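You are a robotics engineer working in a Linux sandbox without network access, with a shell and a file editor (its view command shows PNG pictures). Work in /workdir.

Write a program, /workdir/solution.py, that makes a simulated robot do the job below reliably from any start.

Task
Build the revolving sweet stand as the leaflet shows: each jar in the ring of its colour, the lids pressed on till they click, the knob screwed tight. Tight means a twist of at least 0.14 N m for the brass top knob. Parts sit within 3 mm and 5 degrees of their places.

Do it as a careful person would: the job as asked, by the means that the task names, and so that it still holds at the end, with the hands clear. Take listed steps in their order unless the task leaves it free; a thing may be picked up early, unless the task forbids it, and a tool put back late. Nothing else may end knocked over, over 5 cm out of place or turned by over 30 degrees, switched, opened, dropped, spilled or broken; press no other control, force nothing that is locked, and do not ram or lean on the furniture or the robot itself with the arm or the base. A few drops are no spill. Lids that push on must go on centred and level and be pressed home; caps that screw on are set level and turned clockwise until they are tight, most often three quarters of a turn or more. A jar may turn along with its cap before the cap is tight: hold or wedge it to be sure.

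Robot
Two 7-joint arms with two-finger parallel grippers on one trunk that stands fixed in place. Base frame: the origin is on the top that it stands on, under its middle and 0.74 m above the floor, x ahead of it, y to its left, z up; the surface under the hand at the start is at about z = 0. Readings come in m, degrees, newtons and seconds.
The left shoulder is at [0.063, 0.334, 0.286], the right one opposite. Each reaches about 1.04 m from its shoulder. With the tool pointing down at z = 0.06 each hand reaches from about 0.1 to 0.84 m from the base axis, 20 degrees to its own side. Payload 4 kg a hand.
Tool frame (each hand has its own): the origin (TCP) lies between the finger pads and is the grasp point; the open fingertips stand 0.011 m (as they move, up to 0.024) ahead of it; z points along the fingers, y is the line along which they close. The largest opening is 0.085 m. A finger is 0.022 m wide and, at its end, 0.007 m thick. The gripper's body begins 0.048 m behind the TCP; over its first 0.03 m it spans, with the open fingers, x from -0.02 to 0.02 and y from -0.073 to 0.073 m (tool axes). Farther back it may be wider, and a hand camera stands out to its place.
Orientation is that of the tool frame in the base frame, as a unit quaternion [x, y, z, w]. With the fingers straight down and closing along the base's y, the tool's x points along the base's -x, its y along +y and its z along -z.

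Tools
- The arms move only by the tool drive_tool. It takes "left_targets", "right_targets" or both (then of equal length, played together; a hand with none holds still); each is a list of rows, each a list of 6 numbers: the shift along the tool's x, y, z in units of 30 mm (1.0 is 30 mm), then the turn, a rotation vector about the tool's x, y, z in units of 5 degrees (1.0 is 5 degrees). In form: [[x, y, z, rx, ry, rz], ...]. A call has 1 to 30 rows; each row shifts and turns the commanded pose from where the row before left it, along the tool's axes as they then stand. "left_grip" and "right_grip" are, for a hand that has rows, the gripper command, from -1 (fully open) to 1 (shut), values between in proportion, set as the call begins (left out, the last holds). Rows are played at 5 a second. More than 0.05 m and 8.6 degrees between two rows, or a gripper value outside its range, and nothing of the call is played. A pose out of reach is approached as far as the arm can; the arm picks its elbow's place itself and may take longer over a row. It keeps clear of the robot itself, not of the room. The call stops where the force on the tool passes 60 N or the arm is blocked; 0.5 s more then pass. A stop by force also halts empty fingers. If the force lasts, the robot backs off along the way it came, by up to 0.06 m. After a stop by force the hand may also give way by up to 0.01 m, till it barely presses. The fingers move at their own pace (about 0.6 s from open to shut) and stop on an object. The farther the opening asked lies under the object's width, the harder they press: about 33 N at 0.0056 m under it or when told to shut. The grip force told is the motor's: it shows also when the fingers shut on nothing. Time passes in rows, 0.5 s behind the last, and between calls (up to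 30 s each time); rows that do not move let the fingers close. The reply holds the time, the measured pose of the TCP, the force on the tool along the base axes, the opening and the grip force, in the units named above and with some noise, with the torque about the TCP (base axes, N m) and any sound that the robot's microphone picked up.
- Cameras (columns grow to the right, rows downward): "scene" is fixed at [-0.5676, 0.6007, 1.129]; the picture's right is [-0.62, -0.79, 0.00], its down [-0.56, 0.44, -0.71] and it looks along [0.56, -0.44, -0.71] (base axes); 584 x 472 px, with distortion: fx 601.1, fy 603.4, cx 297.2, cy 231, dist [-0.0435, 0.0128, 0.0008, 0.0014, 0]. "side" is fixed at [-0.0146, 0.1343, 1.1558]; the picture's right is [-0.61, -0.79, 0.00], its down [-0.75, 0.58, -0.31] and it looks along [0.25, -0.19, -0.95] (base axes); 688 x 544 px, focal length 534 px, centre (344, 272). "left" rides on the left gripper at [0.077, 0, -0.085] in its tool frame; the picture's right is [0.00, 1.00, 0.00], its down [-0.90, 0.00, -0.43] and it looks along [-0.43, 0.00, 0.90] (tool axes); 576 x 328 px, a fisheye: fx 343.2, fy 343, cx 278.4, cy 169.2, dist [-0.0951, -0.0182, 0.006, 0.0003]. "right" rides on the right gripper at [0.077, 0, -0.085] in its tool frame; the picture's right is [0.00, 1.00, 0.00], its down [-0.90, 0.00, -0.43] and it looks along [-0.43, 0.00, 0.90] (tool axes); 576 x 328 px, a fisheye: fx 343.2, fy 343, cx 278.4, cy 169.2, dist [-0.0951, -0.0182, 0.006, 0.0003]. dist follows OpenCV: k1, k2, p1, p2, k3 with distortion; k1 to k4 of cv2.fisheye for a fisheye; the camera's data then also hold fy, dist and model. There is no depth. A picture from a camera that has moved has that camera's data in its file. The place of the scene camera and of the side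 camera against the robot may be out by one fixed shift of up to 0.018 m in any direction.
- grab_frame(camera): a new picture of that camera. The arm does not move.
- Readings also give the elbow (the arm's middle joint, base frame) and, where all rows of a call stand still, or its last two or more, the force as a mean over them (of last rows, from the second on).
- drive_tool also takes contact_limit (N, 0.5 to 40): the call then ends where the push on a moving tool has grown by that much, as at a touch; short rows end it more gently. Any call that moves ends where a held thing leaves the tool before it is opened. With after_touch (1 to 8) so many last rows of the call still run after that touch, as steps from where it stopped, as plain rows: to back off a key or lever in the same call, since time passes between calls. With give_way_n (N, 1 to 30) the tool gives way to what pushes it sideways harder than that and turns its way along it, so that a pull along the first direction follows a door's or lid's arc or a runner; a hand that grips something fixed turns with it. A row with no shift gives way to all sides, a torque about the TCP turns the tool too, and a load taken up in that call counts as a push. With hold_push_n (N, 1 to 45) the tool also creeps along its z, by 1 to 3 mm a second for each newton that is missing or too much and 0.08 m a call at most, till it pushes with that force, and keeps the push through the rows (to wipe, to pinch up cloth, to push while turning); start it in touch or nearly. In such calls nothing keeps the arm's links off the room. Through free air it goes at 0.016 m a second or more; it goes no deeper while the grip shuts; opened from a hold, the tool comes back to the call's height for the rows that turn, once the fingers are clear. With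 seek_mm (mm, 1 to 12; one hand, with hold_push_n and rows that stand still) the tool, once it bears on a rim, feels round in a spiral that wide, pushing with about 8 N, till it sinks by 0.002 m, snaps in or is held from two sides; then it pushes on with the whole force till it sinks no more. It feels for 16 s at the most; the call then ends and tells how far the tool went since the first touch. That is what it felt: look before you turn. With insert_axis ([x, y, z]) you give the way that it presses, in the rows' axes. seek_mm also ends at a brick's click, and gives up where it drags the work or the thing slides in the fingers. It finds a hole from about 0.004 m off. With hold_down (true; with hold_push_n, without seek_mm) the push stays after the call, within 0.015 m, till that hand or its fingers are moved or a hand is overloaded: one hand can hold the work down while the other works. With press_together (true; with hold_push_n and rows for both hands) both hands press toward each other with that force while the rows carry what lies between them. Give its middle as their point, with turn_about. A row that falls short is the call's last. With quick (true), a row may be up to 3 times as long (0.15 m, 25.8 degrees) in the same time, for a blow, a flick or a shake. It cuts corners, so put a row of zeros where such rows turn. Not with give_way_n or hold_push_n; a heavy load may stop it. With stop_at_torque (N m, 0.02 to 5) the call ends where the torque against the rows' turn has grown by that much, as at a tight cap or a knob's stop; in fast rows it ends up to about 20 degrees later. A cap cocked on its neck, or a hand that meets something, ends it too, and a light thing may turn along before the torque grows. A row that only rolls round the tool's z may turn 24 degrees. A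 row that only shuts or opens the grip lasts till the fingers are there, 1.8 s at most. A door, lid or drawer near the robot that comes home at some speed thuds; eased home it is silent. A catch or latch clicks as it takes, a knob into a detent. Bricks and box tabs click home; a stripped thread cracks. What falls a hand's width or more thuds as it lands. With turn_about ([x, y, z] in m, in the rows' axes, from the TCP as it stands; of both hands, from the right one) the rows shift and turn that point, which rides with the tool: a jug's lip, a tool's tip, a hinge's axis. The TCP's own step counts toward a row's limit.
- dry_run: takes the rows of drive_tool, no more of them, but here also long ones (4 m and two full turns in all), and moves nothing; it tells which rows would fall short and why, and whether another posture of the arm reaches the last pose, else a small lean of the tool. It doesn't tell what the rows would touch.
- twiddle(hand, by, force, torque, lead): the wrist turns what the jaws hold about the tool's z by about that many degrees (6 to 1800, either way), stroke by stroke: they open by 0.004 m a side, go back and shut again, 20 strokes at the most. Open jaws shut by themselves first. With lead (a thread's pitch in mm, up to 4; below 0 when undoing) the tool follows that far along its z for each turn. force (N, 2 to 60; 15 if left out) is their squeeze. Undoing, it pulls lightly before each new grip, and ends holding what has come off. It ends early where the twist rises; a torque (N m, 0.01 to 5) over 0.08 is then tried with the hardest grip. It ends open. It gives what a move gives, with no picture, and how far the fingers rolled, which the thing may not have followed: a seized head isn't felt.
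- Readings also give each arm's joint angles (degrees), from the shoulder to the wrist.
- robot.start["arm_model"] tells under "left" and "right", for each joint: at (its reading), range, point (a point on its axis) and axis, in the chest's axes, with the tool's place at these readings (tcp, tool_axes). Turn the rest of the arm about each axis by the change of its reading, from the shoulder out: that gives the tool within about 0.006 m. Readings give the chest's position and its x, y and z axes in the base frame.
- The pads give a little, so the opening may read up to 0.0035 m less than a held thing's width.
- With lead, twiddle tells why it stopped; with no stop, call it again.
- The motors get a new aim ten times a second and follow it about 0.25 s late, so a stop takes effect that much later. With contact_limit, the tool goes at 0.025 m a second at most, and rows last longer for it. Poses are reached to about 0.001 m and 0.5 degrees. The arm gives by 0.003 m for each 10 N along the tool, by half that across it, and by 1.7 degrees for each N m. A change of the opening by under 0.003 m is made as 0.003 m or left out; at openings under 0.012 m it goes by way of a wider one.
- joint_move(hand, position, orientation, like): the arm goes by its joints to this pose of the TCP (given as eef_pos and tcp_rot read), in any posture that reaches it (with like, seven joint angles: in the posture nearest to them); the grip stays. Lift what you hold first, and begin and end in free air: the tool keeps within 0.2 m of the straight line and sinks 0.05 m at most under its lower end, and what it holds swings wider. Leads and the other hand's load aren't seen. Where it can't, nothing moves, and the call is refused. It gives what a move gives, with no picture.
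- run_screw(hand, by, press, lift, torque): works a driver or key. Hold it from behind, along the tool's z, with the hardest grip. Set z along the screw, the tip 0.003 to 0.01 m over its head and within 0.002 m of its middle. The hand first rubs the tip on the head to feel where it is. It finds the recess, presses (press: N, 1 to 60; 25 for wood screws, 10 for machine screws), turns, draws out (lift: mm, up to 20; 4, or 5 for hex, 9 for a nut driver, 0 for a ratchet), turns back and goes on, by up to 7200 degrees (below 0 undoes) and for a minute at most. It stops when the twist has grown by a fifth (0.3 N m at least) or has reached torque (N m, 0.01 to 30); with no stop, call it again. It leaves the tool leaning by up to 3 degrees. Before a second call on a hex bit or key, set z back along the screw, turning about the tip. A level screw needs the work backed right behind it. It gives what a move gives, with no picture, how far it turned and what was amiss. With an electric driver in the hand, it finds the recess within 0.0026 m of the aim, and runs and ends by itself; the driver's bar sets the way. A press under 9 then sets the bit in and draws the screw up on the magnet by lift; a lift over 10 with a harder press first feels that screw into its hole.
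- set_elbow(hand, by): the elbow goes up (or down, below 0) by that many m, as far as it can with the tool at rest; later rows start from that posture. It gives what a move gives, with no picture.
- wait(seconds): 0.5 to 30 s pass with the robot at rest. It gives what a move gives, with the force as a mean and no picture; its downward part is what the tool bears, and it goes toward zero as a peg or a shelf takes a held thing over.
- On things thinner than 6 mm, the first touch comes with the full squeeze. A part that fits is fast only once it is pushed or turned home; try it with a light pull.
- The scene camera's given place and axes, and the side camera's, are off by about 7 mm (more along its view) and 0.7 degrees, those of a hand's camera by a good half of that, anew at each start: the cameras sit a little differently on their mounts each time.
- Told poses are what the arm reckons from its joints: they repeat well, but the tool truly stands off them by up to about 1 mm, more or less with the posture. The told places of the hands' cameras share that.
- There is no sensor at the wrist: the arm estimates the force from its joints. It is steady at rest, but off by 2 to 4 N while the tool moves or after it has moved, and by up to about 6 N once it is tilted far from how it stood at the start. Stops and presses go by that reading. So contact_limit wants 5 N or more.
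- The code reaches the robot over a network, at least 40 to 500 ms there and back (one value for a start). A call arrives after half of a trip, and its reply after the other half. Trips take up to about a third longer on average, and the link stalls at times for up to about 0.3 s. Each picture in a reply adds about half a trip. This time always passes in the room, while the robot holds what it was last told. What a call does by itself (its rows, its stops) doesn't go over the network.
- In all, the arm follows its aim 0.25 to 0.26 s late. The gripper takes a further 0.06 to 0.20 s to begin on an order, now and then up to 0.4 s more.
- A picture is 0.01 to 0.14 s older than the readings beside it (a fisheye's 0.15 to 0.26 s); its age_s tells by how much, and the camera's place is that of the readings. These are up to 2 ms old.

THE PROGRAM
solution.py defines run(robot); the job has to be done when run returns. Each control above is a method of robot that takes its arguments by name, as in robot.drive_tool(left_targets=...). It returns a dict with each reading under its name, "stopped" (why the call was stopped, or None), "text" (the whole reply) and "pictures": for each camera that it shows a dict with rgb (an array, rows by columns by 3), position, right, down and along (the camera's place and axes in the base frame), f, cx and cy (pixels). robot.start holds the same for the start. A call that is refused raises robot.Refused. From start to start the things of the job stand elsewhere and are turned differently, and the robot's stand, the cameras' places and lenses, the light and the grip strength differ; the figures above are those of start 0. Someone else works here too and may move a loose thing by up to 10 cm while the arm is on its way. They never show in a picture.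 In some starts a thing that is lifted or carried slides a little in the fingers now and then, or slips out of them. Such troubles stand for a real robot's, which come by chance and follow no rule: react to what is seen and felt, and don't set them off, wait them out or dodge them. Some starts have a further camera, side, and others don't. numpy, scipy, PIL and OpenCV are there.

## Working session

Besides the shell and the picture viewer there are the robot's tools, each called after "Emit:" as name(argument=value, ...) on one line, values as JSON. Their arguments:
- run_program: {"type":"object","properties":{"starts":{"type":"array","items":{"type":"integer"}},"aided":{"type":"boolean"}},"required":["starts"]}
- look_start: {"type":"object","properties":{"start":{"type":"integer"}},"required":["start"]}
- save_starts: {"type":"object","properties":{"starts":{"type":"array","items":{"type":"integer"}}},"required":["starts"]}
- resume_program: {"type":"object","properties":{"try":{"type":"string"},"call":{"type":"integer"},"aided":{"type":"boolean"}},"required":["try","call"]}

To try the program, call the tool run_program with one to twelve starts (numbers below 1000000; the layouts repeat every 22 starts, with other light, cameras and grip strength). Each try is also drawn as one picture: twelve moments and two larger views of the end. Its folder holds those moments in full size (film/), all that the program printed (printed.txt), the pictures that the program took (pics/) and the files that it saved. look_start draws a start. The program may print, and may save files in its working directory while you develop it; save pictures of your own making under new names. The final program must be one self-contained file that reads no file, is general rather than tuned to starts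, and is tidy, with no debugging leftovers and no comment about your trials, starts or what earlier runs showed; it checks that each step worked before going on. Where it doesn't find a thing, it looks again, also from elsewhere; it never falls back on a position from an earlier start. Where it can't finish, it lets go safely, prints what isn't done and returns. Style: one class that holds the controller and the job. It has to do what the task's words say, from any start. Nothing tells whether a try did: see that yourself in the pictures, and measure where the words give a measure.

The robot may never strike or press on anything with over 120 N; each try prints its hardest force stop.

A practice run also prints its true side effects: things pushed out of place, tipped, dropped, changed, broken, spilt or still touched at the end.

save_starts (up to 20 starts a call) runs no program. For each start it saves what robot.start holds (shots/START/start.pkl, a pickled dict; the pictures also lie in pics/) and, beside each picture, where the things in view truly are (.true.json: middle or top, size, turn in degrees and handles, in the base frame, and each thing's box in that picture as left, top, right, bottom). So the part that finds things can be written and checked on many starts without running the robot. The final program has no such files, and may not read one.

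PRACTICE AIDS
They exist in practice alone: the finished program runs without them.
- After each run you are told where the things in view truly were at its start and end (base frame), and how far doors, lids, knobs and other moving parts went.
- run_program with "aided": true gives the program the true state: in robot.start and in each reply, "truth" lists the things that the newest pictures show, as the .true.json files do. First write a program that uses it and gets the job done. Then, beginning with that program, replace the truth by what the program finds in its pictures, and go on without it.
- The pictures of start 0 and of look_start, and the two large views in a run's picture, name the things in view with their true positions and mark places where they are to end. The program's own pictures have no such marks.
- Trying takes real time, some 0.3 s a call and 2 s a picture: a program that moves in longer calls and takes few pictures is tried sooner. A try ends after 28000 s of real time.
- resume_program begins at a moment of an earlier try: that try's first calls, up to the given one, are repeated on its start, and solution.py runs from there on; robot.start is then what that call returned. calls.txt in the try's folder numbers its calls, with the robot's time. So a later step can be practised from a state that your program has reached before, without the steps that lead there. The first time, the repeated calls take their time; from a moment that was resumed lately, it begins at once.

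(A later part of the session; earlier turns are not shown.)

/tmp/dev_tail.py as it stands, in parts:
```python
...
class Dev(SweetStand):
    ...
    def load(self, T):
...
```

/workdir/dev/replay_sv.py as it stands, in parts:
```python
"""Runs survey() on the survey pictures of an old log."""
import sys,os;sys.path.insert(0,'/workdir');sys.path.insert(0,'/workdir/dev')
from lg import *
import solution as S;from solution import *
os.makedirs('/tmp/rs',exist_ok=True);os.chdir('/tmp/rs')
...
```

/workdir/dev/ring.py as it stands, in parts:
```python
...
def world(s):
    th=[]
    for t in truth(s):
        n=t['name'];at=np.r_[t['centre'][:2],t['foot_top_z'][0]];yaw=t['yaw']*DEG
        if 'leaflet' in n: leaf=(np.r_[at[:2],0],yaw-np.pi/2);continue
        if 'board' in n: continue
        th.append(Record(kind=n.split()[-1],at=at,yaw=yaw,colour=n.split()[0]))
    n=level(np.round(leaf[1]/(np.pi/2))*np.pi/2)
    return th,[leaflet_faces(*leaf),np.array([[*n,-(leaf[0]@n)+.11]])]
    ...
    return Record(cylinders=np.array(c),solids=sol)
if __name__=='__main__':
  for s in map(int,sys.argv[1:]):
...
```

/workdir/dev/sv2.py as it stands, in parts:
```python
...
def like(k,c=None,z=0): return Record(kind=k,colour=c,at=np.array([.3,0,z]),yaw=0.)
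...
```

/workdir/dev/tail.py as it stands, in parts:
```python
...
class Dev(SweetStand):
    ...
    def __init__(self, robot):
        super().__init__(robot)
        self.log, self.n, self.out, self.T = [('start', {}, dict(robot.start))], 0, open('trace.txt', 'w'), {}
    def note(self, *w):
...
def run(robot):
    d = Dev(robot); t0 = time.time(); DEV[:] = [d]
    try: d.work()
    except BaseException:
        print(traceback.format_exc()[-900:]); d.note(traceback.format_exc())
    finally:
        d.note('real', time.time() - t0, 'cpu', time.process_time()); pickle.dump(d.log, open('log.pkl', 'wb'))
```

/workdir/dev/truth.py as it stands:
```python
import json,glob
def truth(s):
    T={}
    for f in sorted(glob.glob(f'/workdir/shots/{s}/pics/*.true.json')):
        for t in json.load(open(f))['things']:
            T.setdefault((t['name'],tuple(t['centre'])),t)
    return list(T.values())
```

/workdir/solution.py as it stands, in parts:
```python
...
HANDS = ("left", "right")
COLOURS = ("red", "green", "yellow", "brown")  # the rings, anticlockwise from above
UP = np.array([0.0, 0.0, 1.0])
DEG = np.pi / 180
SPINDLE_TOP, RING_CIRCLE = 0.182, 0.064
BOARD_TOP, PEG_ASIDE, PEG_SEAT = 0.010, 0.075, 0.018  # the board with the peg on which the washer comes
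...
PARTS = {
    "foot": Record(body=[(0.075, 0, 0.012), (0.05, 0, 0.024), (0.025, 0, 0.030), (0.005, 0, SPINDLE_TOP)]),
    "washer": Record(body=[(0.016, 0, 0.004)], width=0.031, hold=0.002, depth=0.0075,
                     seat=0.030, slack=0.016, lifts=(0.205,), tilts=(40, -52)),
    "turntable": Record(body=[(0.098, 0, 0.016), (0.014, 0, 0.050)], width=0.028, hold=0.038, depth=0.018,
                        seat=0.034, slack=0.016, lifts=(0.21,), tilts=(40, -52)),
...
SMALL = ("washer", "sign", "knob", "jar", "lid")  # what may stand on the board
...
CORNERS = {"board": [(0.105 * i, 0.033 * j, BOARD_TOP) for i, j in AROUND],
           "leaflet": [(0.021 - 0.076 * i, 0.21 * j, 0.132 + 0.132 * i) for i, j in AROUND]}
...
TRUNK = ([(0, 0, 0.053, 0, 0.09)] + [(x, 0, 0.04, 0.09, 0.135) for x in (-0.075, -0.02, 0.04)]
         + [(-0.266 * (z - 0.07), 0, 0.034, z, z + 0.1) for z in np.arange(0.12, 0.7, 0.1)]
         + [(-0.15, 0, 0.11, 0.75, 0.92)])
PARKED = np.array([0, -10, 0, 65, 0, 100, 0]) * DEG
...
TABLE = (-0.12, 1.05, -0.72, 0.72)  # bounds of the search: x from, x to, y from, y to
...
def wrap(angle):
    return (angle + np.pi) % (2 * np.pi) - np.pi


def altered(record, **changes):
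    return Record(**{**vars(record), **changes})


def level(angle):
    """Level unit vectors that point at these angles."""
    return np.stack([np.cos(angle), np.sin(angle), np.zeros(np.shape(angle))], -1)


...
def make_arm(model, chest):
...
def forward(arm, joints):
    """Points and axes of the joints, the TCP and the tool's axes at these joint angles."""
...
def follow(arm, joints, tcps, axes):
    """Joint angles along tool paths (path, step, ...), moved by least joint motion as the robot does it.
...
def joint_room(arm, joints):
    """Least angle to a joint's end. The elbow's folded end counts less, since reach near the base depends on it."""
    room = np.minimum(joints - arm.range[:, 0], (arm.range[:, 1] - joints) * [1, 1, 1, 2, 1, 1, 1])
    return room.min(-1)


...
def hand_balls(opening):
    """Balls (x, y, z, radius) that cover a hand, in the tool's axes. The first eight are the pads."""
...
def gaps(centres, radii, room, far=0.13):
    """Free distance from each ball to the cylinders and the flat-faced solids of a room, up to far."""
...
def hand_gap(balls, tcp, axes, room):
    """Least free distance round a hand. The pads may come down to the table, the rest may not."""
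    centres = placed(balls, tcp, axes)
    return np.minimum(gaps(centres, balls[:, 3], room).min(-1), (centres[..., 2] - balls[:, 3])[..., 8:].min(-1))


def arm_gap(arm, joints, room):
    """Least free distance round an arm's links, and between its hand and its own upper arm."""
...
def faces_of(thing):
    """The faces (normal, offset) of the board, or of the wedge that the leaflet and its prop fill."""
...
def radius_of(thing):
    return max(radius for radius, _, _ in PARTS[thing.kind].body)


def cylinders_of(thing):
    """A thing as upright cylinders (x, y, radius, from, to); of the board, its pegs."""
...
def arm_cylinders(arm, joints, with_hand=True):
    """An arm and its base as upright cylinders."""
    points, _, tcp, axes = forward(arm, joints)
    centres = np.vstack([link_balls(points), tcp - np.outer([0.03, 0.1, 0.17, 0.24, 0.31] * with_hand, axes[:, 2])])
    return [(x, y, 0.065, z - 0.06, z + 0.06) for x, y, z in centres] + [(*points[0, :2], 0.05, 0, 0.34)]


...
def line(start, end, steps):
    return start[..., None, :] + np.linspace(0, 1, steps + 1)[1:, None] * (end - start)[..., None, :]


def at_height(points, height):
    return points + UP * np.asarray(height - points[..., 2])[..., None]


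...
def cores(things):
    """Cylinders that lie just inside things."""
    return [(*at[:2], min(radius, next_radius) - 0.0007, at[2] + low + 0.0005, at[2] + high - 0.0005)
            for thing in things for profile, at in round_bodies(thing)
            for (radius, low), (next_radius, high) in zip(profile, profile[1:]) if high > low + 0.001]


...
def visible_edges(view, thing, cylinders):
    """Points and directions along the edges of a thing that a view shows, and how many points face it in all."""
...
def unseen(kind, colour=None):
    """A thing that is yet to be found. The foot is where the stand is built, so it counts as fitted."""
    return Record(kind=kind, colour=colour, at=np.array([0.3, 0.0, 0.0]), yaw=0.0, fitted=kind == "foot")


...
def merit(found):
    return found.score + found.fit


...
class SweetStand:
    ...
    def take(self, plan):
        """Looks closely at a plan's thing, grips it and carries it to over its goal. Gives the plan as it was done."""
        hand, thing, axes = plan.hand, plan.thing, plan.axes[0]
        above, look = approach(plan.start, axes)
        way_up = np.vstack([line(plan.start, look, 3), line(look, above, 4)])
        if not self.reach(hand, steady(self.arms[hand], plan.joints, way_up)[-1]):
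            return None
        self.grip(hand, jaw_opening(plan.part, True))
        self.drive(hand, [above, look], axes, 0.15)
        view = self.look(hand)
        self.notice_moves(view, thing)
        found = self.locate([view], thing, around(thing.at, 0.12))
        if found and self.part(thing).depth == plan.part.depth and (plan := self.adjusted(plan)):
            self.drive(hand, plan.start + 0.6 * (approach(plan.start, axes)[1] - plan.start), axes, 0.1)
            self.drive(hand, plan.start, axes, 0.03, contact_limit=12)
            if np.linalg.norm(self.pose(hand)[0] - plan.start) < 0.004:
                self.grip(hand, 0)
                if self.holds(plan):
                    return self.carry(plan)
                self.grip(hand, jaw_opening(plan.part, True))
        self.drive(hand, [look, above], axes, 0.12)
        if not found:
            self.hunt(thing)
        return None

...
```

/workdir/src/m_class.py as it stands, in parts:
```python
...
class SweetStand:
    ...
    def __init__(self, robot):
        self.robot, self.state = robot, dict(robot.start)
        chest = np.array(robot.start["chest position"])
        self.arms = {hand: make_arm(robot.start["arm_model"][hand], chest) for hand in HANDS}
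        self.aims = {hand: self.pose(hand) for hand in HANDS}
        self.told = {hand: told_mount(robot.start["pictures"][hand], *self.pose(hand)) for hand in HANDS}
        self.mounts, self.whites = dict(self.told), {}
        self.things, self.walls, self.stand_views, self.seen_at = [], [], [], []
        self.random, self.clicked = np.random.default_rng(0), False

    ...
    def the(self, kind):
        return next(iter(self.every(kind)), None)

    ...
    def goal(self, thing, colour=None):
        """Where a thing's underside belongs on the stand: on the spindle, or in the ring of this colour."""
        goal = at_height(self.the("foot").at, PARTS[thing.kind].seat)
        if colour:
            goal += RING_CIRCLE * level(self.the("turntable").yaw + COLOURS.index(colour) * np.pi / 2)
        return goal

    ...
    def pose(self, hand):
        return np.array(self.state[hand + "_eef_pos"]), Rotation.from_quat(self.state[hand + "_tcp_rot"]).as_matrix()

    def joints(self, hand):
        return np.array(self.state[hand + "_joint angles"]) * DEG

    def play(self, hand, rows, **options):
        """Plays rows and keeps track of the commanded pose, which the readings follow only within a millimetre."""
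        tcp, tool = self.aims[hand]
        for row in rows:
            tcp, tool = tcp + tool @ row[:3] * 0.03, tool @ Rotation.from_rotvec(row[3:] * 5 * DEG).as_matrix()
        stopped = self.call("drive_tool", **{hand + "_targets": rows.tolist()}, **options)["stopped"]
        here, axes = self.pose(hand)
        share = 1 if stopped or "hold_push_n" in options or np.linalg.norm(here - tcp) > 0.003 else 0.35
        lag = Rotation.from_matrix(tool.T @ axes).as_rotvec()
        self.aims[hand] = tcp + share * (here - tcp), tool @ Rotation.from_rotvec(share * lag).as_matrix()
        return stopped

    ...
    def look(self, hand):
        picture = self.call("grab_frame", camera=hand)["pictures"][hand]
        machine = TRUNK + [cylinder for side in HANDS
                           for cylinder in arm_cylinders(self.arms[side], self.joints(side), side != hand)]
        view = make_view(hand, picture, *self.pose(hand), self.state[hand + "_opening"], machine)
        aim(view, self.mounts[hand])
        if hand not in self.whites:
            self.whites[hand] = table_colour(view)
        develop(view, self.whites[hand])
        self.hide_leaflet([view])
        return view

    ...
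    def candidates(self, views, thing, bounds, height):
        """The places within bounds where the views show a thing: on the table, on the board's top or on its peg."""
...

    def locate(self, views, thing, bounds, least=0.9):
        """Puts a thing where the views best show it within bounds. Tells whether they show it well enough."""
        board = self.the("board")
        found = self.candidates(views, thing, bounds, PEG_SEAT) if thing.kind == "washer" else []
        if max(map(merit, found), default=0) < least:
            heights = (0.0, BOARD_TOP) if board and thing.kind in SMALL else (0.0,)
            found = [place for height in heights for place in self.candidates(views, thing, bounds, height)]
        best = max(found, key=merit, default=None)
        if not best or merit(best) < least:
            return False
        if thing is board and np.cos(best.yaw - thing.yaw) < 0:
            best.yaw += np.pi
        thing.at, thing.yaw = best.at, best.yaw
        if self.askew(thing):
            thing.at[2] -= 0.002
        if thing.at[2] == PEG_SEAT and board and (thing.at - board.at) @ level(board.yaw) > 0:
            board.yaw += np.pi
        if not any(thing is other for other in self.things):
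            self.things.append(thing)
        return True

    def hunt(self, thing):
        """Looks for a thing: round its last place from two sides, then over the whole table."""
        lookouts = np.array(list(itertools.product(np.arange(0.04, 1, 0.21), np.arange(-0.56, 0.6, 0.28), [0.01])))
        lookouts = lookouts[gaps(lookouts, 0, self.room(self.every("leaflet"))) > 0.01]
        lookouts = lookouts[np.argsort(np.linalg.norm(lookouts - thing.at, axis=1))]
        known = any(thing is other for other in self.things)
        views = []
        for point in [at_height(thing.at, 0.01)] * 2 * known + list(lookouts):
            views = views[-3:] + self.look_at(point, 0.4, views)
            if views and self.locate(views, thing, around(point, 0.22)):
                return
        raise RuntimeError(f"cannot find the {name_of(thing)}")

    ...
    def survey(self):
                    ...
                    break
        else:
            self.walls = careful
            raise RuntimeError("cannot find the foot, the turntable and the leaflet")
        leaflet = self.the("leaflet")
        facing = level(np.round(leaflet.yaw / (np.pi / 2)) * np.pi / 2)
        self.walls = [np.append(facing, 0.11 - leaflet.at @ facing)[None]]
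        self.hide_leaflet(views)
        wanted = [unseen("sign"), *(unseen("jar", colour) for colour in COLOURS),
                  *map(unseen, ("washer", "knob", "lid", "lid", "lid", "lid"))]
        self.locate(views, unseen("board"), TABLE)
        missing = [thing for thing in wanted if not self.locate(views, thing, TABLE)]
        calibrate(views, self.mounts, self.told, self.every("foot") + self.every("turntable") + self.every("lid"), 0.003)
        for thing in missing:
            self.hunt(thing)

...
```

```bash
cd /workdir; python3 - <<'EOF'
p='src/m_class.py';s=open(p).read()
old=s[s.index("    def locate(self, views, thing"):s.index("        if thing is board and np.cos")]
new='''    def locate(self, views, thing, bounds, least=0.9):
        """Puts a thing where the views best show it within bounds. Tells whether they show it well enough."""
        board, known = self.the("board"), any(thing is other for other in self.things)
        heights = (0.0, BOARD_TOP) if board and thing.kind in SMALL else (0.0,)
        found = self.candidates(views, thing, bounds, PEG_SEAT) if thing.kind == "washer" else []
        if max(map(merit, found), default=0) < least and (thing.kind != "washer" or self.the("knob")):  # they look alike
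            found += [place for height in heights for place in self.candidates(views, thing, bounds, height)]
        best = max(found, key=merit, default=None)
        if not best or merit(best) < least:
            thing.at = best.at if best and not known else thing.at
            return False
'''
s=s.replace(old,new)
s=s.replace('''        if not any(thing is other for other in self.things):
            self.things.append(thing)
        return True
''','''        if not known:
            self.things.append(thing)
        return True
''')
s=s.replace('''        known = any(thing is other for other in self.things)
        views = []
        for point in [at_height(thing.at, 0.01)] * 2 * known + list(lookouts):''','''        views = []
        for point in [at_height(thing.at, 0.01)] * 2 + list(lookouts):''')
s=s.replace('''"""Looks for a thing: round its last place from two sides, then over the whole table."""''','''"""Looks for a thing: round its last or likeliest place from two sides, then over the whole table."""''')
s=s.replace('''        wanted = [unseen("sign"), *(unseen("jar", colour) for colour in COLOURS),
                  *map(unseen, ("washer", "knob", "lid", "lid", "lid", "lid"))]
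        self.locate(views, unseen("board"), TABLE)
        missing = [thing for thing in wanted if not self.locate(views, thing, TABLE)]
''','''        board = unseen("board")
        if not self.locate(views, board, TABLE, 1.35):
            self.hunt(board)
        wanted = [unseen("sign"), *(unseen("jar", colour) for colour in COLOURS), altered(board, kind="washer"),
                  *map(unseen, ("knob", "lid", "lid", "lid", "lid"))]
        missing = [thing for thing in wanted if not self.locate(views, thing, TABLE)]
''')
open(p,'w').write(s)
EOF
cat > dev/fake.py <<'EOF'
"""A kinematic stand-in robot with truth-based sight, to shake out coding errors and gaps in the planner.
usage: fake.py layout[m][:seed] ...   (m = mirrored; seed = jitter + troubles)"""
import sys,os,pickle,copy,time;sys.path.insert(0,'/workdir');sys.path.insert(0,'/workdir/dev')
import importlib.util
spec=importlib.util.spec_from_file_location('solution',os.environ.get('SOL','/tmp/sol_dev.py'));S=importlib.util.module_from_spec(spec);sys.modules['solution']=S;spec.loader.exec_module(S)
from solution import *
from truth import truth
real_settle=S.settle
def world(n,mirror):
    T=[]
    for t in truth(n):
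        k=t['name'].split()[-1];at=np.r_[t['centre'][:2],t['foot_top_z'][0]]
        if k=='board' or any(u.kind==k and np.linalg.norm(u.at-at)<.01 for u in T): continue
        T.append(Record(kind=k,name=t['name'],colour=t['name'].split()[0] if k=='jar' else None,at=at,yaw=t['yaw']*DEG+(np.pi/4 if k=='turntable' else -np.pi/2 if k=='leaflet' else 0),on=k=='foot'))
        if k=='washer': T.append(Record(kind='board',name='board',colour=None,at=(at+.075*level(T[-1].yaw+np.pi/2))*[1,1,0],yaw=T[-1].yaw+np.pi/2,on=False));at[2]=PEG_SEAT
        if k in('knob','sign') and at[2]>.003: at[2]=BOARD_TOP
    if mirror:
        for t in T: t.at=t.at*[1,-1,1];t.yaw=-t.yaw
    return T
class Fake:
    class Refused(Exception):pass
    def __init__(s,n,mirror,seed):
        s.start=pickle.load(open(f'/workdir/shots/{n}/start.pkl','rb'));s.T=world(n,mirror);s.st=dict(s.start);s.rng=np.random.default_rng(seed);s.seed=seed
        s.arms={h:make_arm(s.start['arm_model'][h],np.array(s.start['chest position'])) for h in HANDS};s.q={h:np.array(s.st[h+'_joint angles'])*DEG for h in HANDS};s.hold={h:None for h in HANDS}
        if mirror: s.q={h:PARKED.copy() for h in HANDS};s.rep(0);s.start.update({k:v for k,v in s.st.items() if k!='pictures'})
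        s.worst=(1,'');s.turns=0;s.bad=[];s.calls=0;s.nj=0
        lf=s.get('leaflet');f=level(np.round(lf.yaw/(np.pi/2))*np.pi/2);s.wall=np.append(f,.11-lf.at@f)[None]
        s.moves=sorted(s.rng.integers(10,70,2)) if seed else []
        assert len(s.T)==15,[t.name for t in s.T]
    def get(s,k): return [t for t in s.T if t.kind==k][0]
    def room(s,T): return Record(cylinders=np.array(TRUNK+[c for t in T for c in cylinders_of(t)]),solids=[s.wall]+[faces_of(t) for t in T if t.kind in CORNERS])
    def rep(s,dt,stopped=None,**k):
        s.st['clock']+=dt;s.calls=getattr(s,'calls',0)+1
        for h in HANDS:
            _,_,t,a=forward(s.arms[h],s.q[h]);s.st.update({h+'_eef_pos':t.round(4).tolist(),h+'_tcp_rot':Rotation.from_matrix(a).as_quat().tolist(),h+'_joint angles':(s.q[h]/DEG).tolist()})
        s.st['truth']=[dict(name=t.name,centre=t.at,size=[0,0,0],yaw=t.yaw/DEG-45,tilt=0) for t in s.T]
        return dict(s.st,text='',pictures={},stopped=stopped,**k)
    def check(s,h,q,what):
        _,_,t,a=forward(s.arms[h],q);o=HANDS[h=='left'];u=s.hold[h] and s.hold[h][0]
        near=min((v for v in s.T if v.kind in PARTS and v.kind!='foot'),key=lambda v:np.linalg.norm(v.at+UP*PARTS[v.kind].hold-t[np.argmin(t[:,2])])) if what=='drive' else None
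        rm=s.room([v for v in s.T if v is not u and v is not near]);rm.cylinders=np.vstack([rm.cylinders,arm_cylinders(s.arms[o],s.q[o])])
        g=min(hand_gap(hand_balls(s.st[h+'_opening']),t,a,rm).min(),arm_gap(s.arms[h],q,rm).min(),joint_room(s.arms[h],q).min())
        if g<s.worst[0]: s.worst=(round(float(g),4),what,s.calls+1)
    def joint_move(s,hand,position,orientation,like):
        assert not s.hold[hand]
        q=np.array(like)*DEG;dt=.9+abs(q-s.q[hand]).max()/DEG/20;s.check(hand,line(s.q[hand],q,25),'joint');s.q[hand]=q;s.nj+=1
        if s.nj in s.moves:
            for _ in range(200):
                u=s.rng.choice([t for t in s.T if not t.on and t.kind in PARTS and t.at[2]==0]);at=u.at+level(s.rng.uniform(0,7))*s.rng.uniform(.03,.1)
                rm=s.room([t for t in s.T if t is not u]);rm.cylinders=np.vstack([rm.cylinders]+[(*a.shoulder[:2],.06,0,.3) for a in s.arms.values()])
                if gaps(at[None]+.005*UP,radius_of(u),rm)[0]>.015 and abs(at[1])<.65 and at[0]>0: u.at=at;s.bad.append(f'moved {u.name}@{s.calls}');break
        return s.rep(dt)
    def twiddle(s,hand,by,force,torque,lead):
        u=s.get('knob');s.turns+=by/360;s.st[hand+'_opening']=.036;s.hold[hand]=None;u.at=at_height(u.at,max(.17,.1775-s.turns*.00125));u.on=s.turns>6
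        return s.rep(32*by/360,'the twist at the wrist rose to the torque asked for' if s.turns>6 else None)
    def grab_frame(s,camera): s.calls+=1;return dict(stopped=None,text='',pictures={camera:s.start['pictures'][camera]})
    def support(s,u,at):
        """height of the underside at which u bears, and the opening's middle"""
        F,Tt=s.get('foot'),s.get('turntable');d=np.linalg.norm((at-F.at)[:2])
        if u.kind in('washer','turntable','sign','knob') and d<.014:
            seat={'washer':.0345}.get(u.kind,PARTS[u.kind].seat)
            return (seat if d<.0015 or at[2]<.18 else SPINDLE_TOP),F.at,seat
        if Tt.on and u.kind in('jar','lid'):
            for i,c in enumerate(COLOURS):
                r=F.at+RING_CIRCLE*level(Tt.yaw+i*np.pi/2);d=np.linalg.norm((at-r)[:2])
                if d<.03: seat=PARTS[u.kind].seat;return seat+(0 if d<.002 else .011 if u.kind=='jar' else .006),r,seat
        b=s.get('board');z=0.
        if (faces_of(b)[:4]@np.append(at,1)).max()<0: z=BOARD_TOP
        if u.kind=='washer' and np.linalg.norm((at-b.at+.075*level(b.yaw))[:2])<.003: z=PEG_SEAT
        return z,at,z
    def drop(s,h):
        u=s.hold[h][0];s.hold[h]=None;z,mid,seat=s.support(u,u.at);fall=u.at[2]-z;u.at=at_height(mid,z)
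        u.on=z>.025 and z==seat and u.kind not in('lid','knob') or getattr(u,'snapped',False)
        if u.on and u.kind=='washer': u.at[2]=.03
        if fall>.012: s.bad.append(f'fell {u.name} {fall:.3f}@{s.calls}')
    def drive_tool(s,**k):
        h='left' if 'left_targets' in k else 'right';_,_,t,a=forward(s.arms[h],s.q[h]);P=[];A=[];stopped=None;extra={}
        rows=np.array(k[h+'_targets']);assert len(rows)<=30 and np.linalg.norm(rows[:,:3],axis=1).max()<5/3 and np.linalg.norm(rows[:,3:],axis=1).max()<1.72
        if h+'_grip' in k:
            o=.085*(1-k[h+'_grip'])/2
            if s.hold[h]: s.drop(h)
            if o<.005:
                for u in s.T:
                    if u.kind in PARTS and u.kind!='foot' and np.linalg.norm(u.at+UP*PARTS[u.kind].hold-t)<.028:
                        u.at=u.at+a[:,1]*((t-u.at)@a[:,1]);o=PARTS[u.kind].width-.001;s.hold[h]=(u,a.T@(u.at-t),a.copy(),u.yaw);u.on=False;s.slip=s.seed and s.rng.uniform()<.08
            s.st[h+'_opening']=o
        u=s.hold[h] and s.hold[h][0]
        if 'hold_push_n' in k and u:
            z,mid,seat=s.support(u,u.at);d=at_height(mid,max(seat,u.at[2]-.08))-u.at
            if 'seek_mm' in k:
                if np.linalg.norm(d[:2])>.005: d=0*d
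                stopped='it sank and bears again, or is held from two sides' if d[2]<-.002 and d[2]>-.079 else 'no luck'
            else:
                d=UP*(z-u.at[2])
                if u.kind=='lid' and z==seat and k['hold_push_n']>20: extra['heard']='snap';u.snapped=True
            P,A=[t+d],[a];u.at=u.at+d
        else:
            for r in rows:
                t1=t+a@r[:3]*.03;a=a@Rotation.from_rotvec(r[3:]*5*DEG).as_matrix()
                if u:
                    at=t1+a@s.hold[h][1];z=s.support(u,at_height(at,u.at[2]))[0]
                    if at[2]<z-1e-4 and u.at[2]>=z-.003:
                        t1=t1+UP*(z-at[2]);at[2]=z;stopped='contact' if 'contact_limit' in k else 'force'
                        if stopped=='force': s.bad.append(f'force {u.name}@{s.calls}')
                    if s.slip and at[2]>u.at[2]+.004 and u.at[2]<.03: s.drop(h);u=None;s.st[h+'_opening']=0.;stopped='left the tool';s.bad.append(f'slip@{s.calls}')
                    else: u.at=at;u.yaw=s.hold[h][3]+Rotation.from_matrix(a@s.hold[h][2].T).as_rotvec()[2]
                P+=[(t+t1)/2,t1];A+=[a]*2;t=t1
                if stopped: break
        route=follow(s.arms[h],s.q[h][None],np.array(P)[None],np.array(A)[None])[0][0];s.check(h,route,'drive');s.q[h]=route[-1]
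        return s.rep(.6+.1*len(P),stopped,**extra)
W=[None]
def settle(views,thing,cylinders,reach,turn=0.,riders=()):
    f=W[0];share=0
    for v in views:
        p,_,c=zip(*(visible_edges(v,x,cylinders) for x in(thing,*riders)));share=max(share,sum(map(len,p))/sum(c))
    u=min((u for u in f.T if u.kind==thing.kind and(u.kind!='jar' or u.colour==thing.colour)),key=lambda u:np.linalg.norm(u.at-thing.at))
    if share>.1 and np.abs(u.at-thing.at)[:2].max()<reach+.001 and abs(u.at[2]-thing.at[2])<.007 and(not turn or abs(wrap(u.yaw-thing.yaw))<turn+.02):
        return altered(thing,at=at_height(u.at+f.rng.normal(size=3)*.0006,thing.at[2]),yaw=u.yaw if turn else thing.yaw,fit=.7,share=share)
    return altered(thing,fit=.1,share=share)
def search(views,like,others,room,bounds):
    out=[]
    for u in W[0].T:
        if u.kind==like.kind and(u.kind!='jar' or u.colour==like.colour) and abs(u.at[2]-like.at[2])<.005 and bounds[0]<u.at[0]<bounds[1] and bounds[2]<u.at[1]<bounds[3]:
            if gaps(at_height(u.at,like.at[2]+.003)[None],0,room)[0]>max((PARTS[u.kind].body[0][0] if u.kind in PARTS else 0)-.005,0):
                p=settle(views,altered(like,at=at_height(u.at,like.at[2]),yaw=u.yaw,score=.8),cores(o for o in others if o.kind!='board'),.006,.01)
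                if p.share>.3: out.append(p)
    return out
S.settle=settle;S._search=search;S.calibrate=lambda*a:None;S.develop=lambda*a:None;S.table_colour=lambda v:0
if __name__=='__main__':
    for a in sys.argv[1:]:
        n,seed=(a.split(':')+[0])[:2];d=f'/tmp/fk/{a}';os.makedirs(d,exist_ok=True);os.chdir(d)
        f=W[0]=Fake(int(n.strip('m')),'m' in n,int(seed));t0=time.process_time();print(a,end=' ')
        S.pickle=Record(dump=lambda*a:None);S.run(f);tr=open('trace.txt').read()
        print('   clock %.0f cpu %.0f'%(f.st['clock'],time.process_time()-t0),'worst',f.worst,'asides',tr.count('=set_aside'),'hunts',tr.count('=hunt'),'takes',tr.count('=take'),'looks',tr.count('look_at'),[t.name for t in f.T if t.kind in PARTS and not t.on],f.bad,flush=True)
EOF
cat > dev/mk.sh <<'EOF'
#!/bin/bash
# builds the logging version as /tmp/sol_dev.py; with "run" also as solution.py
cd /workdir; cat src/[a-y]_*.py dev/tail.py > /tmp/sol_dev.py; python3 -c "import ast;ast.parse(open('/tmp/sol_dev.py').read())"
[ "$1" = run ] && cp /tmp/sol_dev.py solution.py; true
EOF
dev/mk.sh; export OMP_NUM_THREADS=1; python3 dev/fake.py 1; cut -c1-200 /tmp/fk/1/trace.txt | grep -v search | head -120
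```

```text
1 The stand is built.
   clock 635 cpu 7 worst (0.0004, 'drive', 36) asides 0 hunts 0 takes 12 looks 12 [] []
   0      0  survey
   3      6    transit left [ 10.   0.   0.  70.   0. 105.  90.] -> True  (0.0s)
   5     11    transit left [10. 15.  0. 55.  0. 80.  0.] -> True  (0.0s)
   7     13    transit left [ 25.   0.   0.  65.   0. 105.   0.] -> True  (0.0s)
   9     19    transit left [ 10.   0.   0.  70.   0. 105. -90.] -> True  (0.0s)
  13     26    transit left [  0. -10.   0.  65.   0. 100.   0.] -> True  (0.1s)
  15     30    transit right [ 10.   0.   0.  70.   0. 105. -90.] -> True  (0.0s)
  17     36    transit right [ 25.   0.   0.  65.   0. 105.   0.] -> True  (0.0s)
  19     38    transit right [10. 15.  0. 55.  0. 80.  0.] -> True  (0.0s)
  21     43    transit right [ 10.   0.   0.  70.   0. 105.  90.] -> True  (0.0s)
  23     48    transit right [  0. -10.   0.  65.   0. 100.   0.] -> True  (0.0s)
  24     48    locate [10] <foot [ 0.348 -0.05   0.   ] err [ 0.1 -0.1  0. ]> [-0.12  1.05 -0.72  0.72] 0.7000 -> True  (0.0s)
  24     48    locate [10] <turntable [0.389 0.228 0.   ] err [ 0.1 -0.3  0. ] yaw 0> [-0.12  1.05 -0.72  0.72] 0.7000 -> True  (0.0s)
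  24     48    locate [10] <leaflet [0.617 0.057 0.   ] err [0.8 0.6 0. ]> [-0.12  1.05 -0.72  0.72] -> True  (0.0s)
  24     48    locate [10] <board [0.317 0.386 0.   ] err [-0.8 -0.4  0. ]> [-0.12  1.05 -0.72  0.72] 1.3500 -> True  (0.0s)
  24     48    locate [10] <sign [0.192 0.282 0.   ] err [-1.4 -0.1  0. ]> [-0.12  1.05 -0.72  0.72] -> True  (0.0s)
  24     48    locate [10] <red jar [ 0.411 -0.388  0.   ] err [-0.4 -0.3  0. ]> [-0.12  1.05 -0.72  0.72] -> True  (0.0s)
  24     48    locate [10] <green jar [ 0.184 -0.292  0.   ] err [0.2 0.6 0. ]> [-0.12  1.05 -0.72  0.72] -> True  (0.0s)
  24     48    locate [10] <yellow jar [0.191 0.074 0.   ] err [ 0.8 -0.4  0. ]> [-0.12  1.05 -0.72  0.72] -> True  (0.0s)
  24     48    locate [10] <brown jar [ 0.342 -0.211  0.   ] err [0.5 0.1 0. ]> [-0.12  1.05 -0.72  0.72] -> True  (0.0s)
  24     48    locate [10] <washer [0.242 0.389 0.018] err [-0.6 -0.3  0. ]> [-0.12  1.05 -0.72  0.72] -> True  (0.0s)
  24     48    locate [10] <knob [0.346 0.462 0.   ] err [-0.6 -0.1  0. ]> [-0.12  1.05 -0.72  0.72] -> True  (0.0s)
  24     48    locate [10] <lid [ 0.184 -0.189  0.   ] err [0.3 0.1 0. ]> [-0.12  1.05 -0.72  0.72] -> True  (0.0s)
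  24     48    locate [10] <lid [ 0.32  -0.399  0.   ] err [-0.2  0.9  0. ]> [-0.12  1.05 -0.72  0.72] -> True  (0.0s)
  24     48    locate [10] <lid [ 0.121 -0.016  0.   ] err [-0.8  0.2  0. ]> [-0.12  1.05 -0.72  0.72] -> True  (0.0s)
  24     48    locate [10] <lid [ 0.273 -0.293  0.   ] err [-0.3 -0.7  0. ]> [-0.12  1.05 -0.72  0.72] -> True  (0.0s)
  24     48  =survey -> None  (0.6s)
  24     48  fit <washer [0.242 0.389 0.018] err [-0.6 -0.3  0. ]>
  24     48    plans <washer [0.242 0.389 0.018] err [-0.6 -0.3  0. ]> [[0.242 0.389 0.018]] [[ 0.348 -0.05   0.034]] [ 40 -52] [0.205] 0 -> [24]<right t40 h135 r-30 c4.1 to [ 0.348 -0.05   0.034] <wa
  24     48    take <right t40 h135 r-30 c4.1 to [ 0.348 -0.05   0.034] <washer [0.242 0.389 0.018] err [-0.6 -0.3  0. ]> op 0.0851>
  25     54      transit right [ 58.  55.   3.  46. -43.  74. -91.] -> True  (0.0s)
  28     57      locate [1] <washer [0.244 0.389 0.018] err [ 0.6 -0.4  0. ]> [0.122 0.362 0.269 0.509] -> True  (0.0s)
  28     57      adjusted <right t40 h135 r-30 c4.1 to [ 0.348 -0.05   0.034] <washer [0.244 0.389 0.018] err [ 0.6 -0.4  0. ]> op 0.05299999999999999> -> <right t40 h135 r-30 c2.9 to [ 0.348 -0.05   
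  33     66    =take <right t40 h135 r-30 c4.1 to [ 0.348 -0.05   0.034] <washer [ 0.348 -0.05   0.205] err [ 0.2 -0.6  0. ]> op 0.03> -> <right t40 h135 r-30 c2.9 to [ 0.348 -0.05   0.034] <washer [ 
  34     66    measure_stand [1] -> True <foot [ 0.347 -0.05   0.   ] err [-0.8 -0.4  0. ]> (0.0s)
  34     66    seat <right t40 h135 r-30 c2.9 to [ 0.348 -0.05   0.034] <washer [ 0.348 -0.05   0.205] err [ 0.2 -0.6  0. ]> op 0.03> [ 0.347 -0.05   0.03 ]
  36     73      . drive_tool ['contact_limit'] contact None
  36     73      lower <right t40 h135 r-30 c2.9 to [ 0.348 -0.05   0.034] <washer [ 0.347 -0.05   0.035] err [ 0.2 -0.7  0. ]> op 0.03> [ 0.347 -0.05   0.03 ] 8 -> 0.0045  (0.0s)
  36     73    =seat <right t40 h135 r-30 c2.9 to [ 0.348 -0.05   0.034] <washer [ 0.347 -0.05   0.035] err [ 0.2 -0.7  0. ]> op 0.03> [ 0.347 -0.05   0.03 ] -> True  (0.0s)
  38     76    inspect_stand
  39     80      transit right [  0. -10.   0.  65.   0. 100.   0.] -> True  (0.0s)
  40     83      transit left [51. 22.  0. 85. -7. 66. 42.] -> True  (0.0s)
  41     83      look_at [ 0.347 -0.05   0.06 ] 0.3300 [] -> [1]  (0.1s)
  41     83      measure_stand [1] -> True <foot [ 0.348 -0.05   0.   ] err [-0.4 -0.2  0. ]> (0.0s)
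  41     83    =inspect_stand -> None  (0.1s)
  41     83  =fit <washer [ 0.348 -0.05   0.03 ] err [-0.4 -0.2  0. ]> -> None  (0.5s)
  41     83  make_room [ 0.348 -0.05   0.   ] 0.1060 <turntable [0.389 0.228 0.   ] err [ 0.1 -0.3  0. ] yaw 0>
  41     83  =make_room [ 0.348 -0.05   0.   ] 0.1060 <turntable [0.389 0.228 0.   ] err [ 0.1 -0.3  0. ] yaw 0> -> False  (0.0s)
  41     83  fit <turntable [0.389 0.228 0.   ] err [ 0.1 -0.3  0. ] yaw 0>
  41     83    plans <turntable [0.389 0.228 0.   ] err [ 0.1 -0.3  0. ] yaw 0> [[0.389 0.228 0.   ]] [[ 0.348 -0.05   0.034]] [ 40 -52] [0.21] 0 -> [24]<right t40 h135 r-15 c1.5 to [ 0.348 -0.05   0.
  41     83    take <right t40 h135 r-15 c1.5 to [ 0.348 -0.05   0.034] <turntable [0.389 0.228 0.   ] err [ 0.1 -0.3  0. ] yaw 0> op 0.04299999999999999>
  42     87      transit left [  0. -10.   0.  65.   0. 100.   0.] -> True  (0.0s)
  43     92      transit right [ 39.  51.   2.  54. -42.  83. -74.] -> True  (0.0s)
  46     94      locate [1] <turntable [0.388 0.228 0.   ] err [-0.8  0.3  0. ] yaw 0> [0.269 0.509 0.108 0.348] -> True  (0.0s)
  46     94      adjusted <right t40 h135 r-15 c1.5 to [ 0.348 -0.05   0.034] <turntable [0.388 0.228 0.   ] err [-0.8  0.3  0. ] yaw 0> op 0.05> -> <right t40 h135 r-15 c1.2 to [ 0.348 -0.05   0.034]
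  51    103    =take <right t40 h135 r-15 c1.5 to [ 0.348 -0.05   0.034] <turntable [ 0.348 -0.05   0.21 ] err [-0.4  0.7  0. ] yaw 0> op 0.027> -> <right t40 h135 r-15 c1.2 to [ 0.348 -0.05   0.034] 
  52    103    measure_stand [1] -> False <foot [ 0.348 -0.05   0.   ] err [-0.4 -0.2  0. ]> (0.0s)
  53    103    measure_stand [1] -> True <foot [ 0.348 -0.051  0.   ] err [-0.1 -0.6  0. ]> (0.0s)
  53    103    seat <right t40 h135 r-15 c1.2 to [ 0.348 -0.05   0.034] <turntable [ 0.348 -0.05   0.21 ] err [-0.4  0.7  0. ] yaw 0> op 0.027> [ 0.348 -0.051  0.034]
  56    111      . drive_tool ['contact_limit'] contact None
  56    111      lower <right t40 h135 r-15 c1.2 to [ 0.348 -0.05   0.034] <turntable [ 0.348 -0.051  0.034] err [-0.4  0.7  0. ] yaw 0> op 0.027> [ 0.348 -0.051  0.034] 8 -> 0.0000  (0.0s)
  56    111    =seat <right t40 h135 r-15 c1.2 to [ 0.348 -0.05   0.034] <turntable [ 0.348 -0.051  0.034] err [-0.4  0.7  0. ] yaw 0> op 0.027> [ 0.348 -0.051  0.034] -> True  (0.0s)
  58    114    inspect_stand
  59    117      transit right [ 45.  11.  -0. 100.   3.  59. -16.] -> True  (0.0s)
  60    117      look_at [ 0.348 -0.051  0.06 ] 0.3300 [] -> [1]  (0.1s)
  60    117      measure_stand [1] -> True <turntable [ 0.347 -0.05   0.034] err [-1.4  0.2  0. ] yaw 0> (0.0s)
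  60    117    =inspect_stand -> None  (0.1s)
  60    117  =fit <turntable [ 0.347 -0.05   0.034] err [-1.4  0.2  0. ] yaw 0> -> None  (0.5s)
  60    117  fit <sign [0.192 0.282 0.   ] err [-1.4 -0.1  0. ]>
  60    117    plans <sign [0.192 0.282 0.   ] err [-1.4 -0.1  0. ]> [[0.192 0.282 0.   ]] [[ 0.347 -0.05   0.084]] [  0  15 -15  30 -30  45 -45 -58] [0.21] 0 -> [24]<right t0 h225 r-30 c0.1 to [ 0.34
  60    117    take <right t0 h225 r-30 c0.1 to [ 0.347 -0.05   0.084] <sign [0.192 0.282 0.   ] err [-1.4 -0.1  0. ]> op 0.04>
  61    121      transit right [ 78.  48.   0.  47.  -0.  85. -33.] -> True  (0.0s)
  64    123      locate [1] <sign [0.193 0.282 0.   ] err [ 0.4 -0.5  0. ]> [0.072 0.312 0.162 0.402] -> True  (0.0s)
  64    123      adjusted <right t0 h225 r-30 c0.1 to [ 0.347 -0.05   0.084] <sign [0.193 0.282 0.   ] err [ 0.4 -0.5  0. ]> op 0.075> -> <right t0 h225 r-30 c0.1 to [ 0.347 -0.05   0.084] <sign [0.19
  69    132    =take <right t0 h225 r-30 c0.1 to [ 0.347 -0.05   0.084] <sign [ 0.347 -0.05   0.21 ] err [ 0. -0. -0.]> op 0.052> -> <right t0 h225 r-30 c0.1 to [ 0.347 -0.05   0.084] <sign [ 0.347 -0
  70    132    measure_stand [1] -> True <turntable [ 0.348 -0.049  0.034] err [0.4 0.5 0. ] yaw 0> (0.0s)
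  70    132    seat <right t0 h225 r-30 c0.1 to [ 0.347 -0.05   0.084] <sign [ 0.347 -0.05   0.21 ] err [ 0. -0. -0.]> op 0.052> [ 0.348 -0.049  0.084]
  72    138      . drive_tool ['contact_limit'] contact None
  72    138      lower <right t0 h225 r-30 c0.1 to [ 0.347 -0.05   0.084] <sign [ 0.348 -0.05   0.084] err [ 0. -0. -0.]> op 0.052> [ 0.348 -0.049  0.084] 8 -> -0.0000  (0.0s)
  72    138    =seat <right t0 h225 r-30 c0.1 to [ 0.347 -0.05   0.084] <sign [ 0.348 -0.05   0.084] err [ 0. -0. -0.]> op 0.052> [ 0.348 -0.049  0.084] -> True  (0.0s)
  74    141    inspect_stand
  75    143      transit right [ 45.  11.  -0. 100.   3.  59. -17.] -> True  (0.0s)
  76    143      look_at [ 0.348 -0.049  0.06 ] 0.3300 [] -> [1]  (0.1s)
  76    143      measure_stand [1] -> True <turntable [ 0.347 -0.05   0.034] err [-0.9 -0.1  0. ] yaw 0> (0.0s)
  76    143    =inspect_stand -> None  (0.1s)
  76    143  =fit <sign [ 0.347 -0.05   0.084] err [-0.9 -0.1  0. ]> -> None  (0.5s)
  76    143  fit <knob [0.346 0.462 0.   ] err [-0.6 -0.1  0. ]>
  76    143    plans <knob [0.346 0.462 0.   ] err [-0.6 -0.1  0. ]> [[0.346 0.462 0.   ]] [[ 0.347 -0.05   0.177]] [0] [0.205] 0 -> [12]<left t0 h255 r-75 c0.4 to [ 0.347 -0.05   0.177] <knob [0.346 
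  76    143    take <left t0 h255 r-75 c0.4 to [ 0.347 -0.05   0.177] <knob [0.346 0.462 0.   ] err [-0.6 -0.1  0. ]> op 0.0851>
  77    146      transit right [  0. -10.   0.  65.   0. 100.   0.] -> True  (0.0s)
  78    149      transit left [-25.   7.  -0. 115.   0.  58. -50.] -> True  (0.0s)
  81    152      locate [1] <knob [0.347 0.463 0.   ] err [0.2 0.8 0. ]> [0.226 0.466 0.342 0.582] -> True  (0.0s)
  81    152      adjusted <left t0 h255 r-75 c0.4 to [ 0.347 -0.05   0.177] <knob [0.347 0.463 0.   ] err [0.2 0.8 0. ]> op 0.05> -> <left t0 h255 r-75 c0.3 to [ 0.347 -0.05   0.177] <knob [0.347 0.46
  86    162    =take <left t0 h255 r-75 c0.4 to [ 0.347 -0.05   0.177] <knob [ 0.347 -0.05   0.205] err [ 0.9 -0.   0. ]> op 0.027> -> <left t0 h255 r-75 c0.3 to [ 0.347 -0.05   0.177] <knob [ 0.347 -
  87    162    measure_stand [1] -> True <turntable [ 0.349 -0.049  0.034] err [0.6 0.8 0. ] yaw 0> (0.0s)
  87    162    seat <left t0 h255 r-75 c0.3 to [ 0.347 -0.05   0.177] <knob [ 0.347 -0.05   0.205] err [ 0.9 -0.   0. ]> op 0.027> [ 0.349 -0.049  0.177]
  89    164      . drive_tool ['contact_limit'] contact None
  89    164      lower <left t0 h255 r-75 c0.3 to [ 0.347 -0.05   0.177] <knob [ 0.349 -0.049  0.178] err [0.8 0.  0. ]> op 0.027> [ 0.349 -0.049  0.177] 8 -> 0.0000  (0.0s)
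  89    164    =seat <left t0 h255 r-75 c0.3 to [ 0.347 -0.05   0.177] <knob [ 0.349 -0.049  0.178] err [0.8 0.  0. ]> op 0.027> [ 0.349 -0.049  0.177] -> True  (0.0s)
  89    164    screw_tight <left t0 h255 r-75 c0.3 to [ 0.347 -0.05   0.177] <knob [ 0.349 -0.049  0.178] err [0.8 0.  0. ]> op 0.027>
  96    388      . twiddle ['hand', 'by', 'force', 'torque', 'lead'] the twist at the wrist rose to the torque asked for None
  97    392      . twiddle ['hand', 'by', 'force', 'torque', 'lead'] the twist at the wrist rose to the torque asked for None
  97    392    =screw_tight <left t0 h255 r-75 c0.3 to [ 0.347 -0.05   0.177] <knob [ 0.349 -0.049  0.178] err [0.8 0.  7.5]> op 0.036> -> True  (0.0s)
  99    394    inspect_stand
 100    397      transit left [ 55.  22.   0.  84.   9.  68. -58.] -> True  (0.0s)
 101    397      look_at [ 0.349 -0.049  0.06 ] 0.3300 [] -> [1]  (0.1s)
 101    397      measure_stand [1] -> True <turntable [ 0.348 -0.05   0.034] err [0.3 0.2 0. ] yaw 0> (0.0s)
 101    397    =inspect_stand -> None  (0.1s)
 101    397  =fit <knob [ 0.348 -0.05   0.17 ] err [ 0.4 -0.6 -0. ]> -> None  (0.4s)
 101    397  fit <brown jar [ 0.342 -0.211  0.   ] err [0.5 0.1 0. ]> ['brown']
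 101    397    plans <brown jar [ 0.342 -0.211  0.   ] err [0.5 0.1 0. ]> [[ 0.342 -0.211  0.   ]] [[ 0.295 -0.086  0.039]] [  0  15 -15  30 -30  45 -45 -58] [0.14  0.215] 0 -> [24]<left t15 h30 r0 c0
 101    397    take <left t15 h30 r0 c0.5 to [ 0.295 -0.086  0.039] <brown jar [ 0.342 -0.211  0.   ] err [0.5 0.1 0. ]> op 0.04>
 104    406      transit left [71. 47. -1. 50. 15. 86. 77.] -> True  (0.1s)
 107    409      locate [1] <brown jar [ 0.341 -0.211  0.   ] err [ 0.2 -0.1  0. ]> [ 0.222  0.462 -0.331 -0.091] -> True  (0.0s)
 107    409      adjusted <left t15 h30 r0 c0.5 to [ 0.295 -0.086  0.039] <brown jar [ 0.341 -0.211  0.   ] err [ 0.2 -0.1  0. ]> op 0.075> -> <left t15 h30 r0 c0.3 to [ 0.295 -0.086  0.039] <brown ja
 112    417    =take <left t15 h30 r0 c0.5 to [ 0.295 -0.086  0.039] <brown jar [ 0.295 -0.086  0.14 ] err [0.2 0.  0.1]> op 0.052> -> <left t15 h30 r0 c0.3 to [ 0.295 -0.086  0.039] <brown jar [ 0.29
 113    417    measure_stand [1] -> True <turntable [ 0.347 -0.05   0.034] err [-1.4  0.3  0. ] yaw 0> (0.0s)
 113    417    seat <left t15 h30 r0 c0.3 to [ 0.295 -0.086  0.039] <brown jar [ 0.295 -0.086  0.14 ] err [0.2 0.  0.1]> op 0.052> [ 0.294 -0.085  0.039]
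 115    420      . drive_tool ['contact_limit'] contact None
 115    420      lower <left t15 h30 r0 c0.3 to [ 0.295 -0.086  0.039] <brown jar [ 0.294 -0.085  0.039] err [0.1 0.1 0. ]> op 0.052> [ 0.294 -0.085  0.039] 8 -> 0.0000  (0.0s)
```

```bash
cd /workdir; export OMP_NUM_THREADS=1; (python3 dev/fake.py $(seq 0 10) > /tmp/f1.txt 2>&1 &  python3 dev/fake.py $(seq 11 21) > /tmp/f2.txt 2>&1; wait); cat /tmp/f1.txt /tmp/f2.txt | paste - - | cut -c1-250
```

```text
0 The stand is built.	   clock 689 cpu 10 worst (0.0004, 'drive', 36) asides 2 hunts 0 takes 14 looks 12 [] []
1 The stand is built.	   clock 635 cpu 7 worst (0.0004, 'drive', 36) asides 0 hunts 0 takes 12 looks 12 [] []
2 The stand is built.	   clock 625 cpu 7 worst (0.0004, 'drive', 37) asides 0 hunts 0 takes 13 looks 12 [] []
3 The stand is built.	   clock 664 cpu 16 worst (0.0004, 'drive', 37) asides 4 hunts 0 takes 16 looks 12 [] []
4 The stand is built.	   clock 658 cpu 9 worst (0.0004, 'drive', 38) asides 1 hunts 0 takes 13 looks 12 [] []
5 Stopped: the right arm finds no way back	Stopped: the right arm finds no way back
Not done: lid, lid, lid, lid	   clock 540 cpu 5 worst (-0.2681, 'drive', 176) asides 0 hunts 0 takes 8 looks 7 ['sweet jar lid', 'sweet jar lid', 'sweet jar lid', 'sweet jar lid'] []
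6 Stopped: cannot find the sign	Not done: turntable, red jar, green jar, yellow jar, brown jar, washer, knob, lid, lid, lid, lid
   clock 155 cpu 2 worst (0.0422, 'joint', 44) asides 0 hunts 0 takes 0 looks 17 ['brass thrust washer', 'sweet stand turntable', 'red sweet jar', 'green sweet jar', 'yellow sweet jar', 'brown sweet jar', 'sweet stand sign', 'sweet jar lid', 'sweet j
   clock 640 cpu 8 worst (0.0004, 'drive', 38) asides 0 hunts 0 takes 12 looks 12 [] []	8 The stand is built.
   clock 646 cpu 8 worst (0.0004, 'drive', 40) asides 0 hunts 1 takes 12 looks 13 [] []	9 The stand is built.
   clock 643 cpu 10 worst (0.0004, 'drive', 36) asides 1 hunts 0 takes 13 looks 12 [] []	10 The stand is built.
   clock 659 cpu 9 worst (0.0004, 'drive', 36) asides 1 hunts 0 takes 13 looks 12 [] []	11 Stopped: cannot find the sign
Not done: turntable, red jar, green jar, yellow jar, brown jar, washer, knob, lid, lid, lid, lid	   clock 170 cpu 2 worst (0.062, 'joint', 49) asides 0 hunts 0 takes 0 looks 18 ['brass thrust washer', 'sweet stand turntable', 'red sweet jar', 'green 
12 Stopped: cannot find the knob	Not done: turntable, sign, red jar, green jar, yellow jar, brown jar, washer, lid, lid, lid, lid
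   clock 161 cpu 2 worst (0.078, 'joint', 71) asides 0 hunts 0 takes 0 looks 17 ['brass thrust washer', 'sweet stand turntable', 'red sweet jar', 'green sweet jar', 'yellow sweet jar', 'brown sweet jar', 'sweet stand sign', 'sweet jar lid', 'sweet ja
   clock 602 cpu 7 worst (0.0004, 'drive', 37) asides 0 hunts 0 takes 12 looks 12 [] []	14 The stand is built.
   clock 659 cpu 8 worst (-0.0009, 'drive', 87) asides 1 hunts 0 takes 13 looks 12 [] []	15 The stand is built.
   clock 696 cpu 9 worst (0.0004, 'drive', 38) asides 2 hunts 0 takes 14 looks 12 [] []	16 The stand is built.
   clock 637 cpu 8 worst (0.0004, 'drive', 36) asides 0 hunts 0 takes 12 looks 12 [] []	17 The stand is built.
   clock 606 cpu 7 worst (0.0004, 'drive', 36) asides 0 hunts 0 takes 12 looks 12 [] []	18 The stand is built.
   clock 619 cpu 7 worst (0.0004, 'drive', 37) asides 0 hunts 0 takes 12 looks 12 [] []	19 The stand is built.
   clock 702 cpu 9 worst (0.0004, 'drive', 35) asides 1 hunts 0 takes 13 looks 12 [] []	20 The stand is built.
   clock 625 cpu 8 worst (0.0004, 'drive', 38) asides 0 hunts 0 takes 12 looks 12 [] []	21 Stopped: cannot find the knob
Not done: turntable, sign, red jar, green jar, yellow jar, brown jar, washer, lid, lid, lid, lid	   clock 157 cpu 2 worst (0.0465, 'joint', 66) asides 0 hunts 0 takes 0 looks 17 ['brass thrust washer', 'sweet stand turntable', 'red sweet jar', 'green
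```

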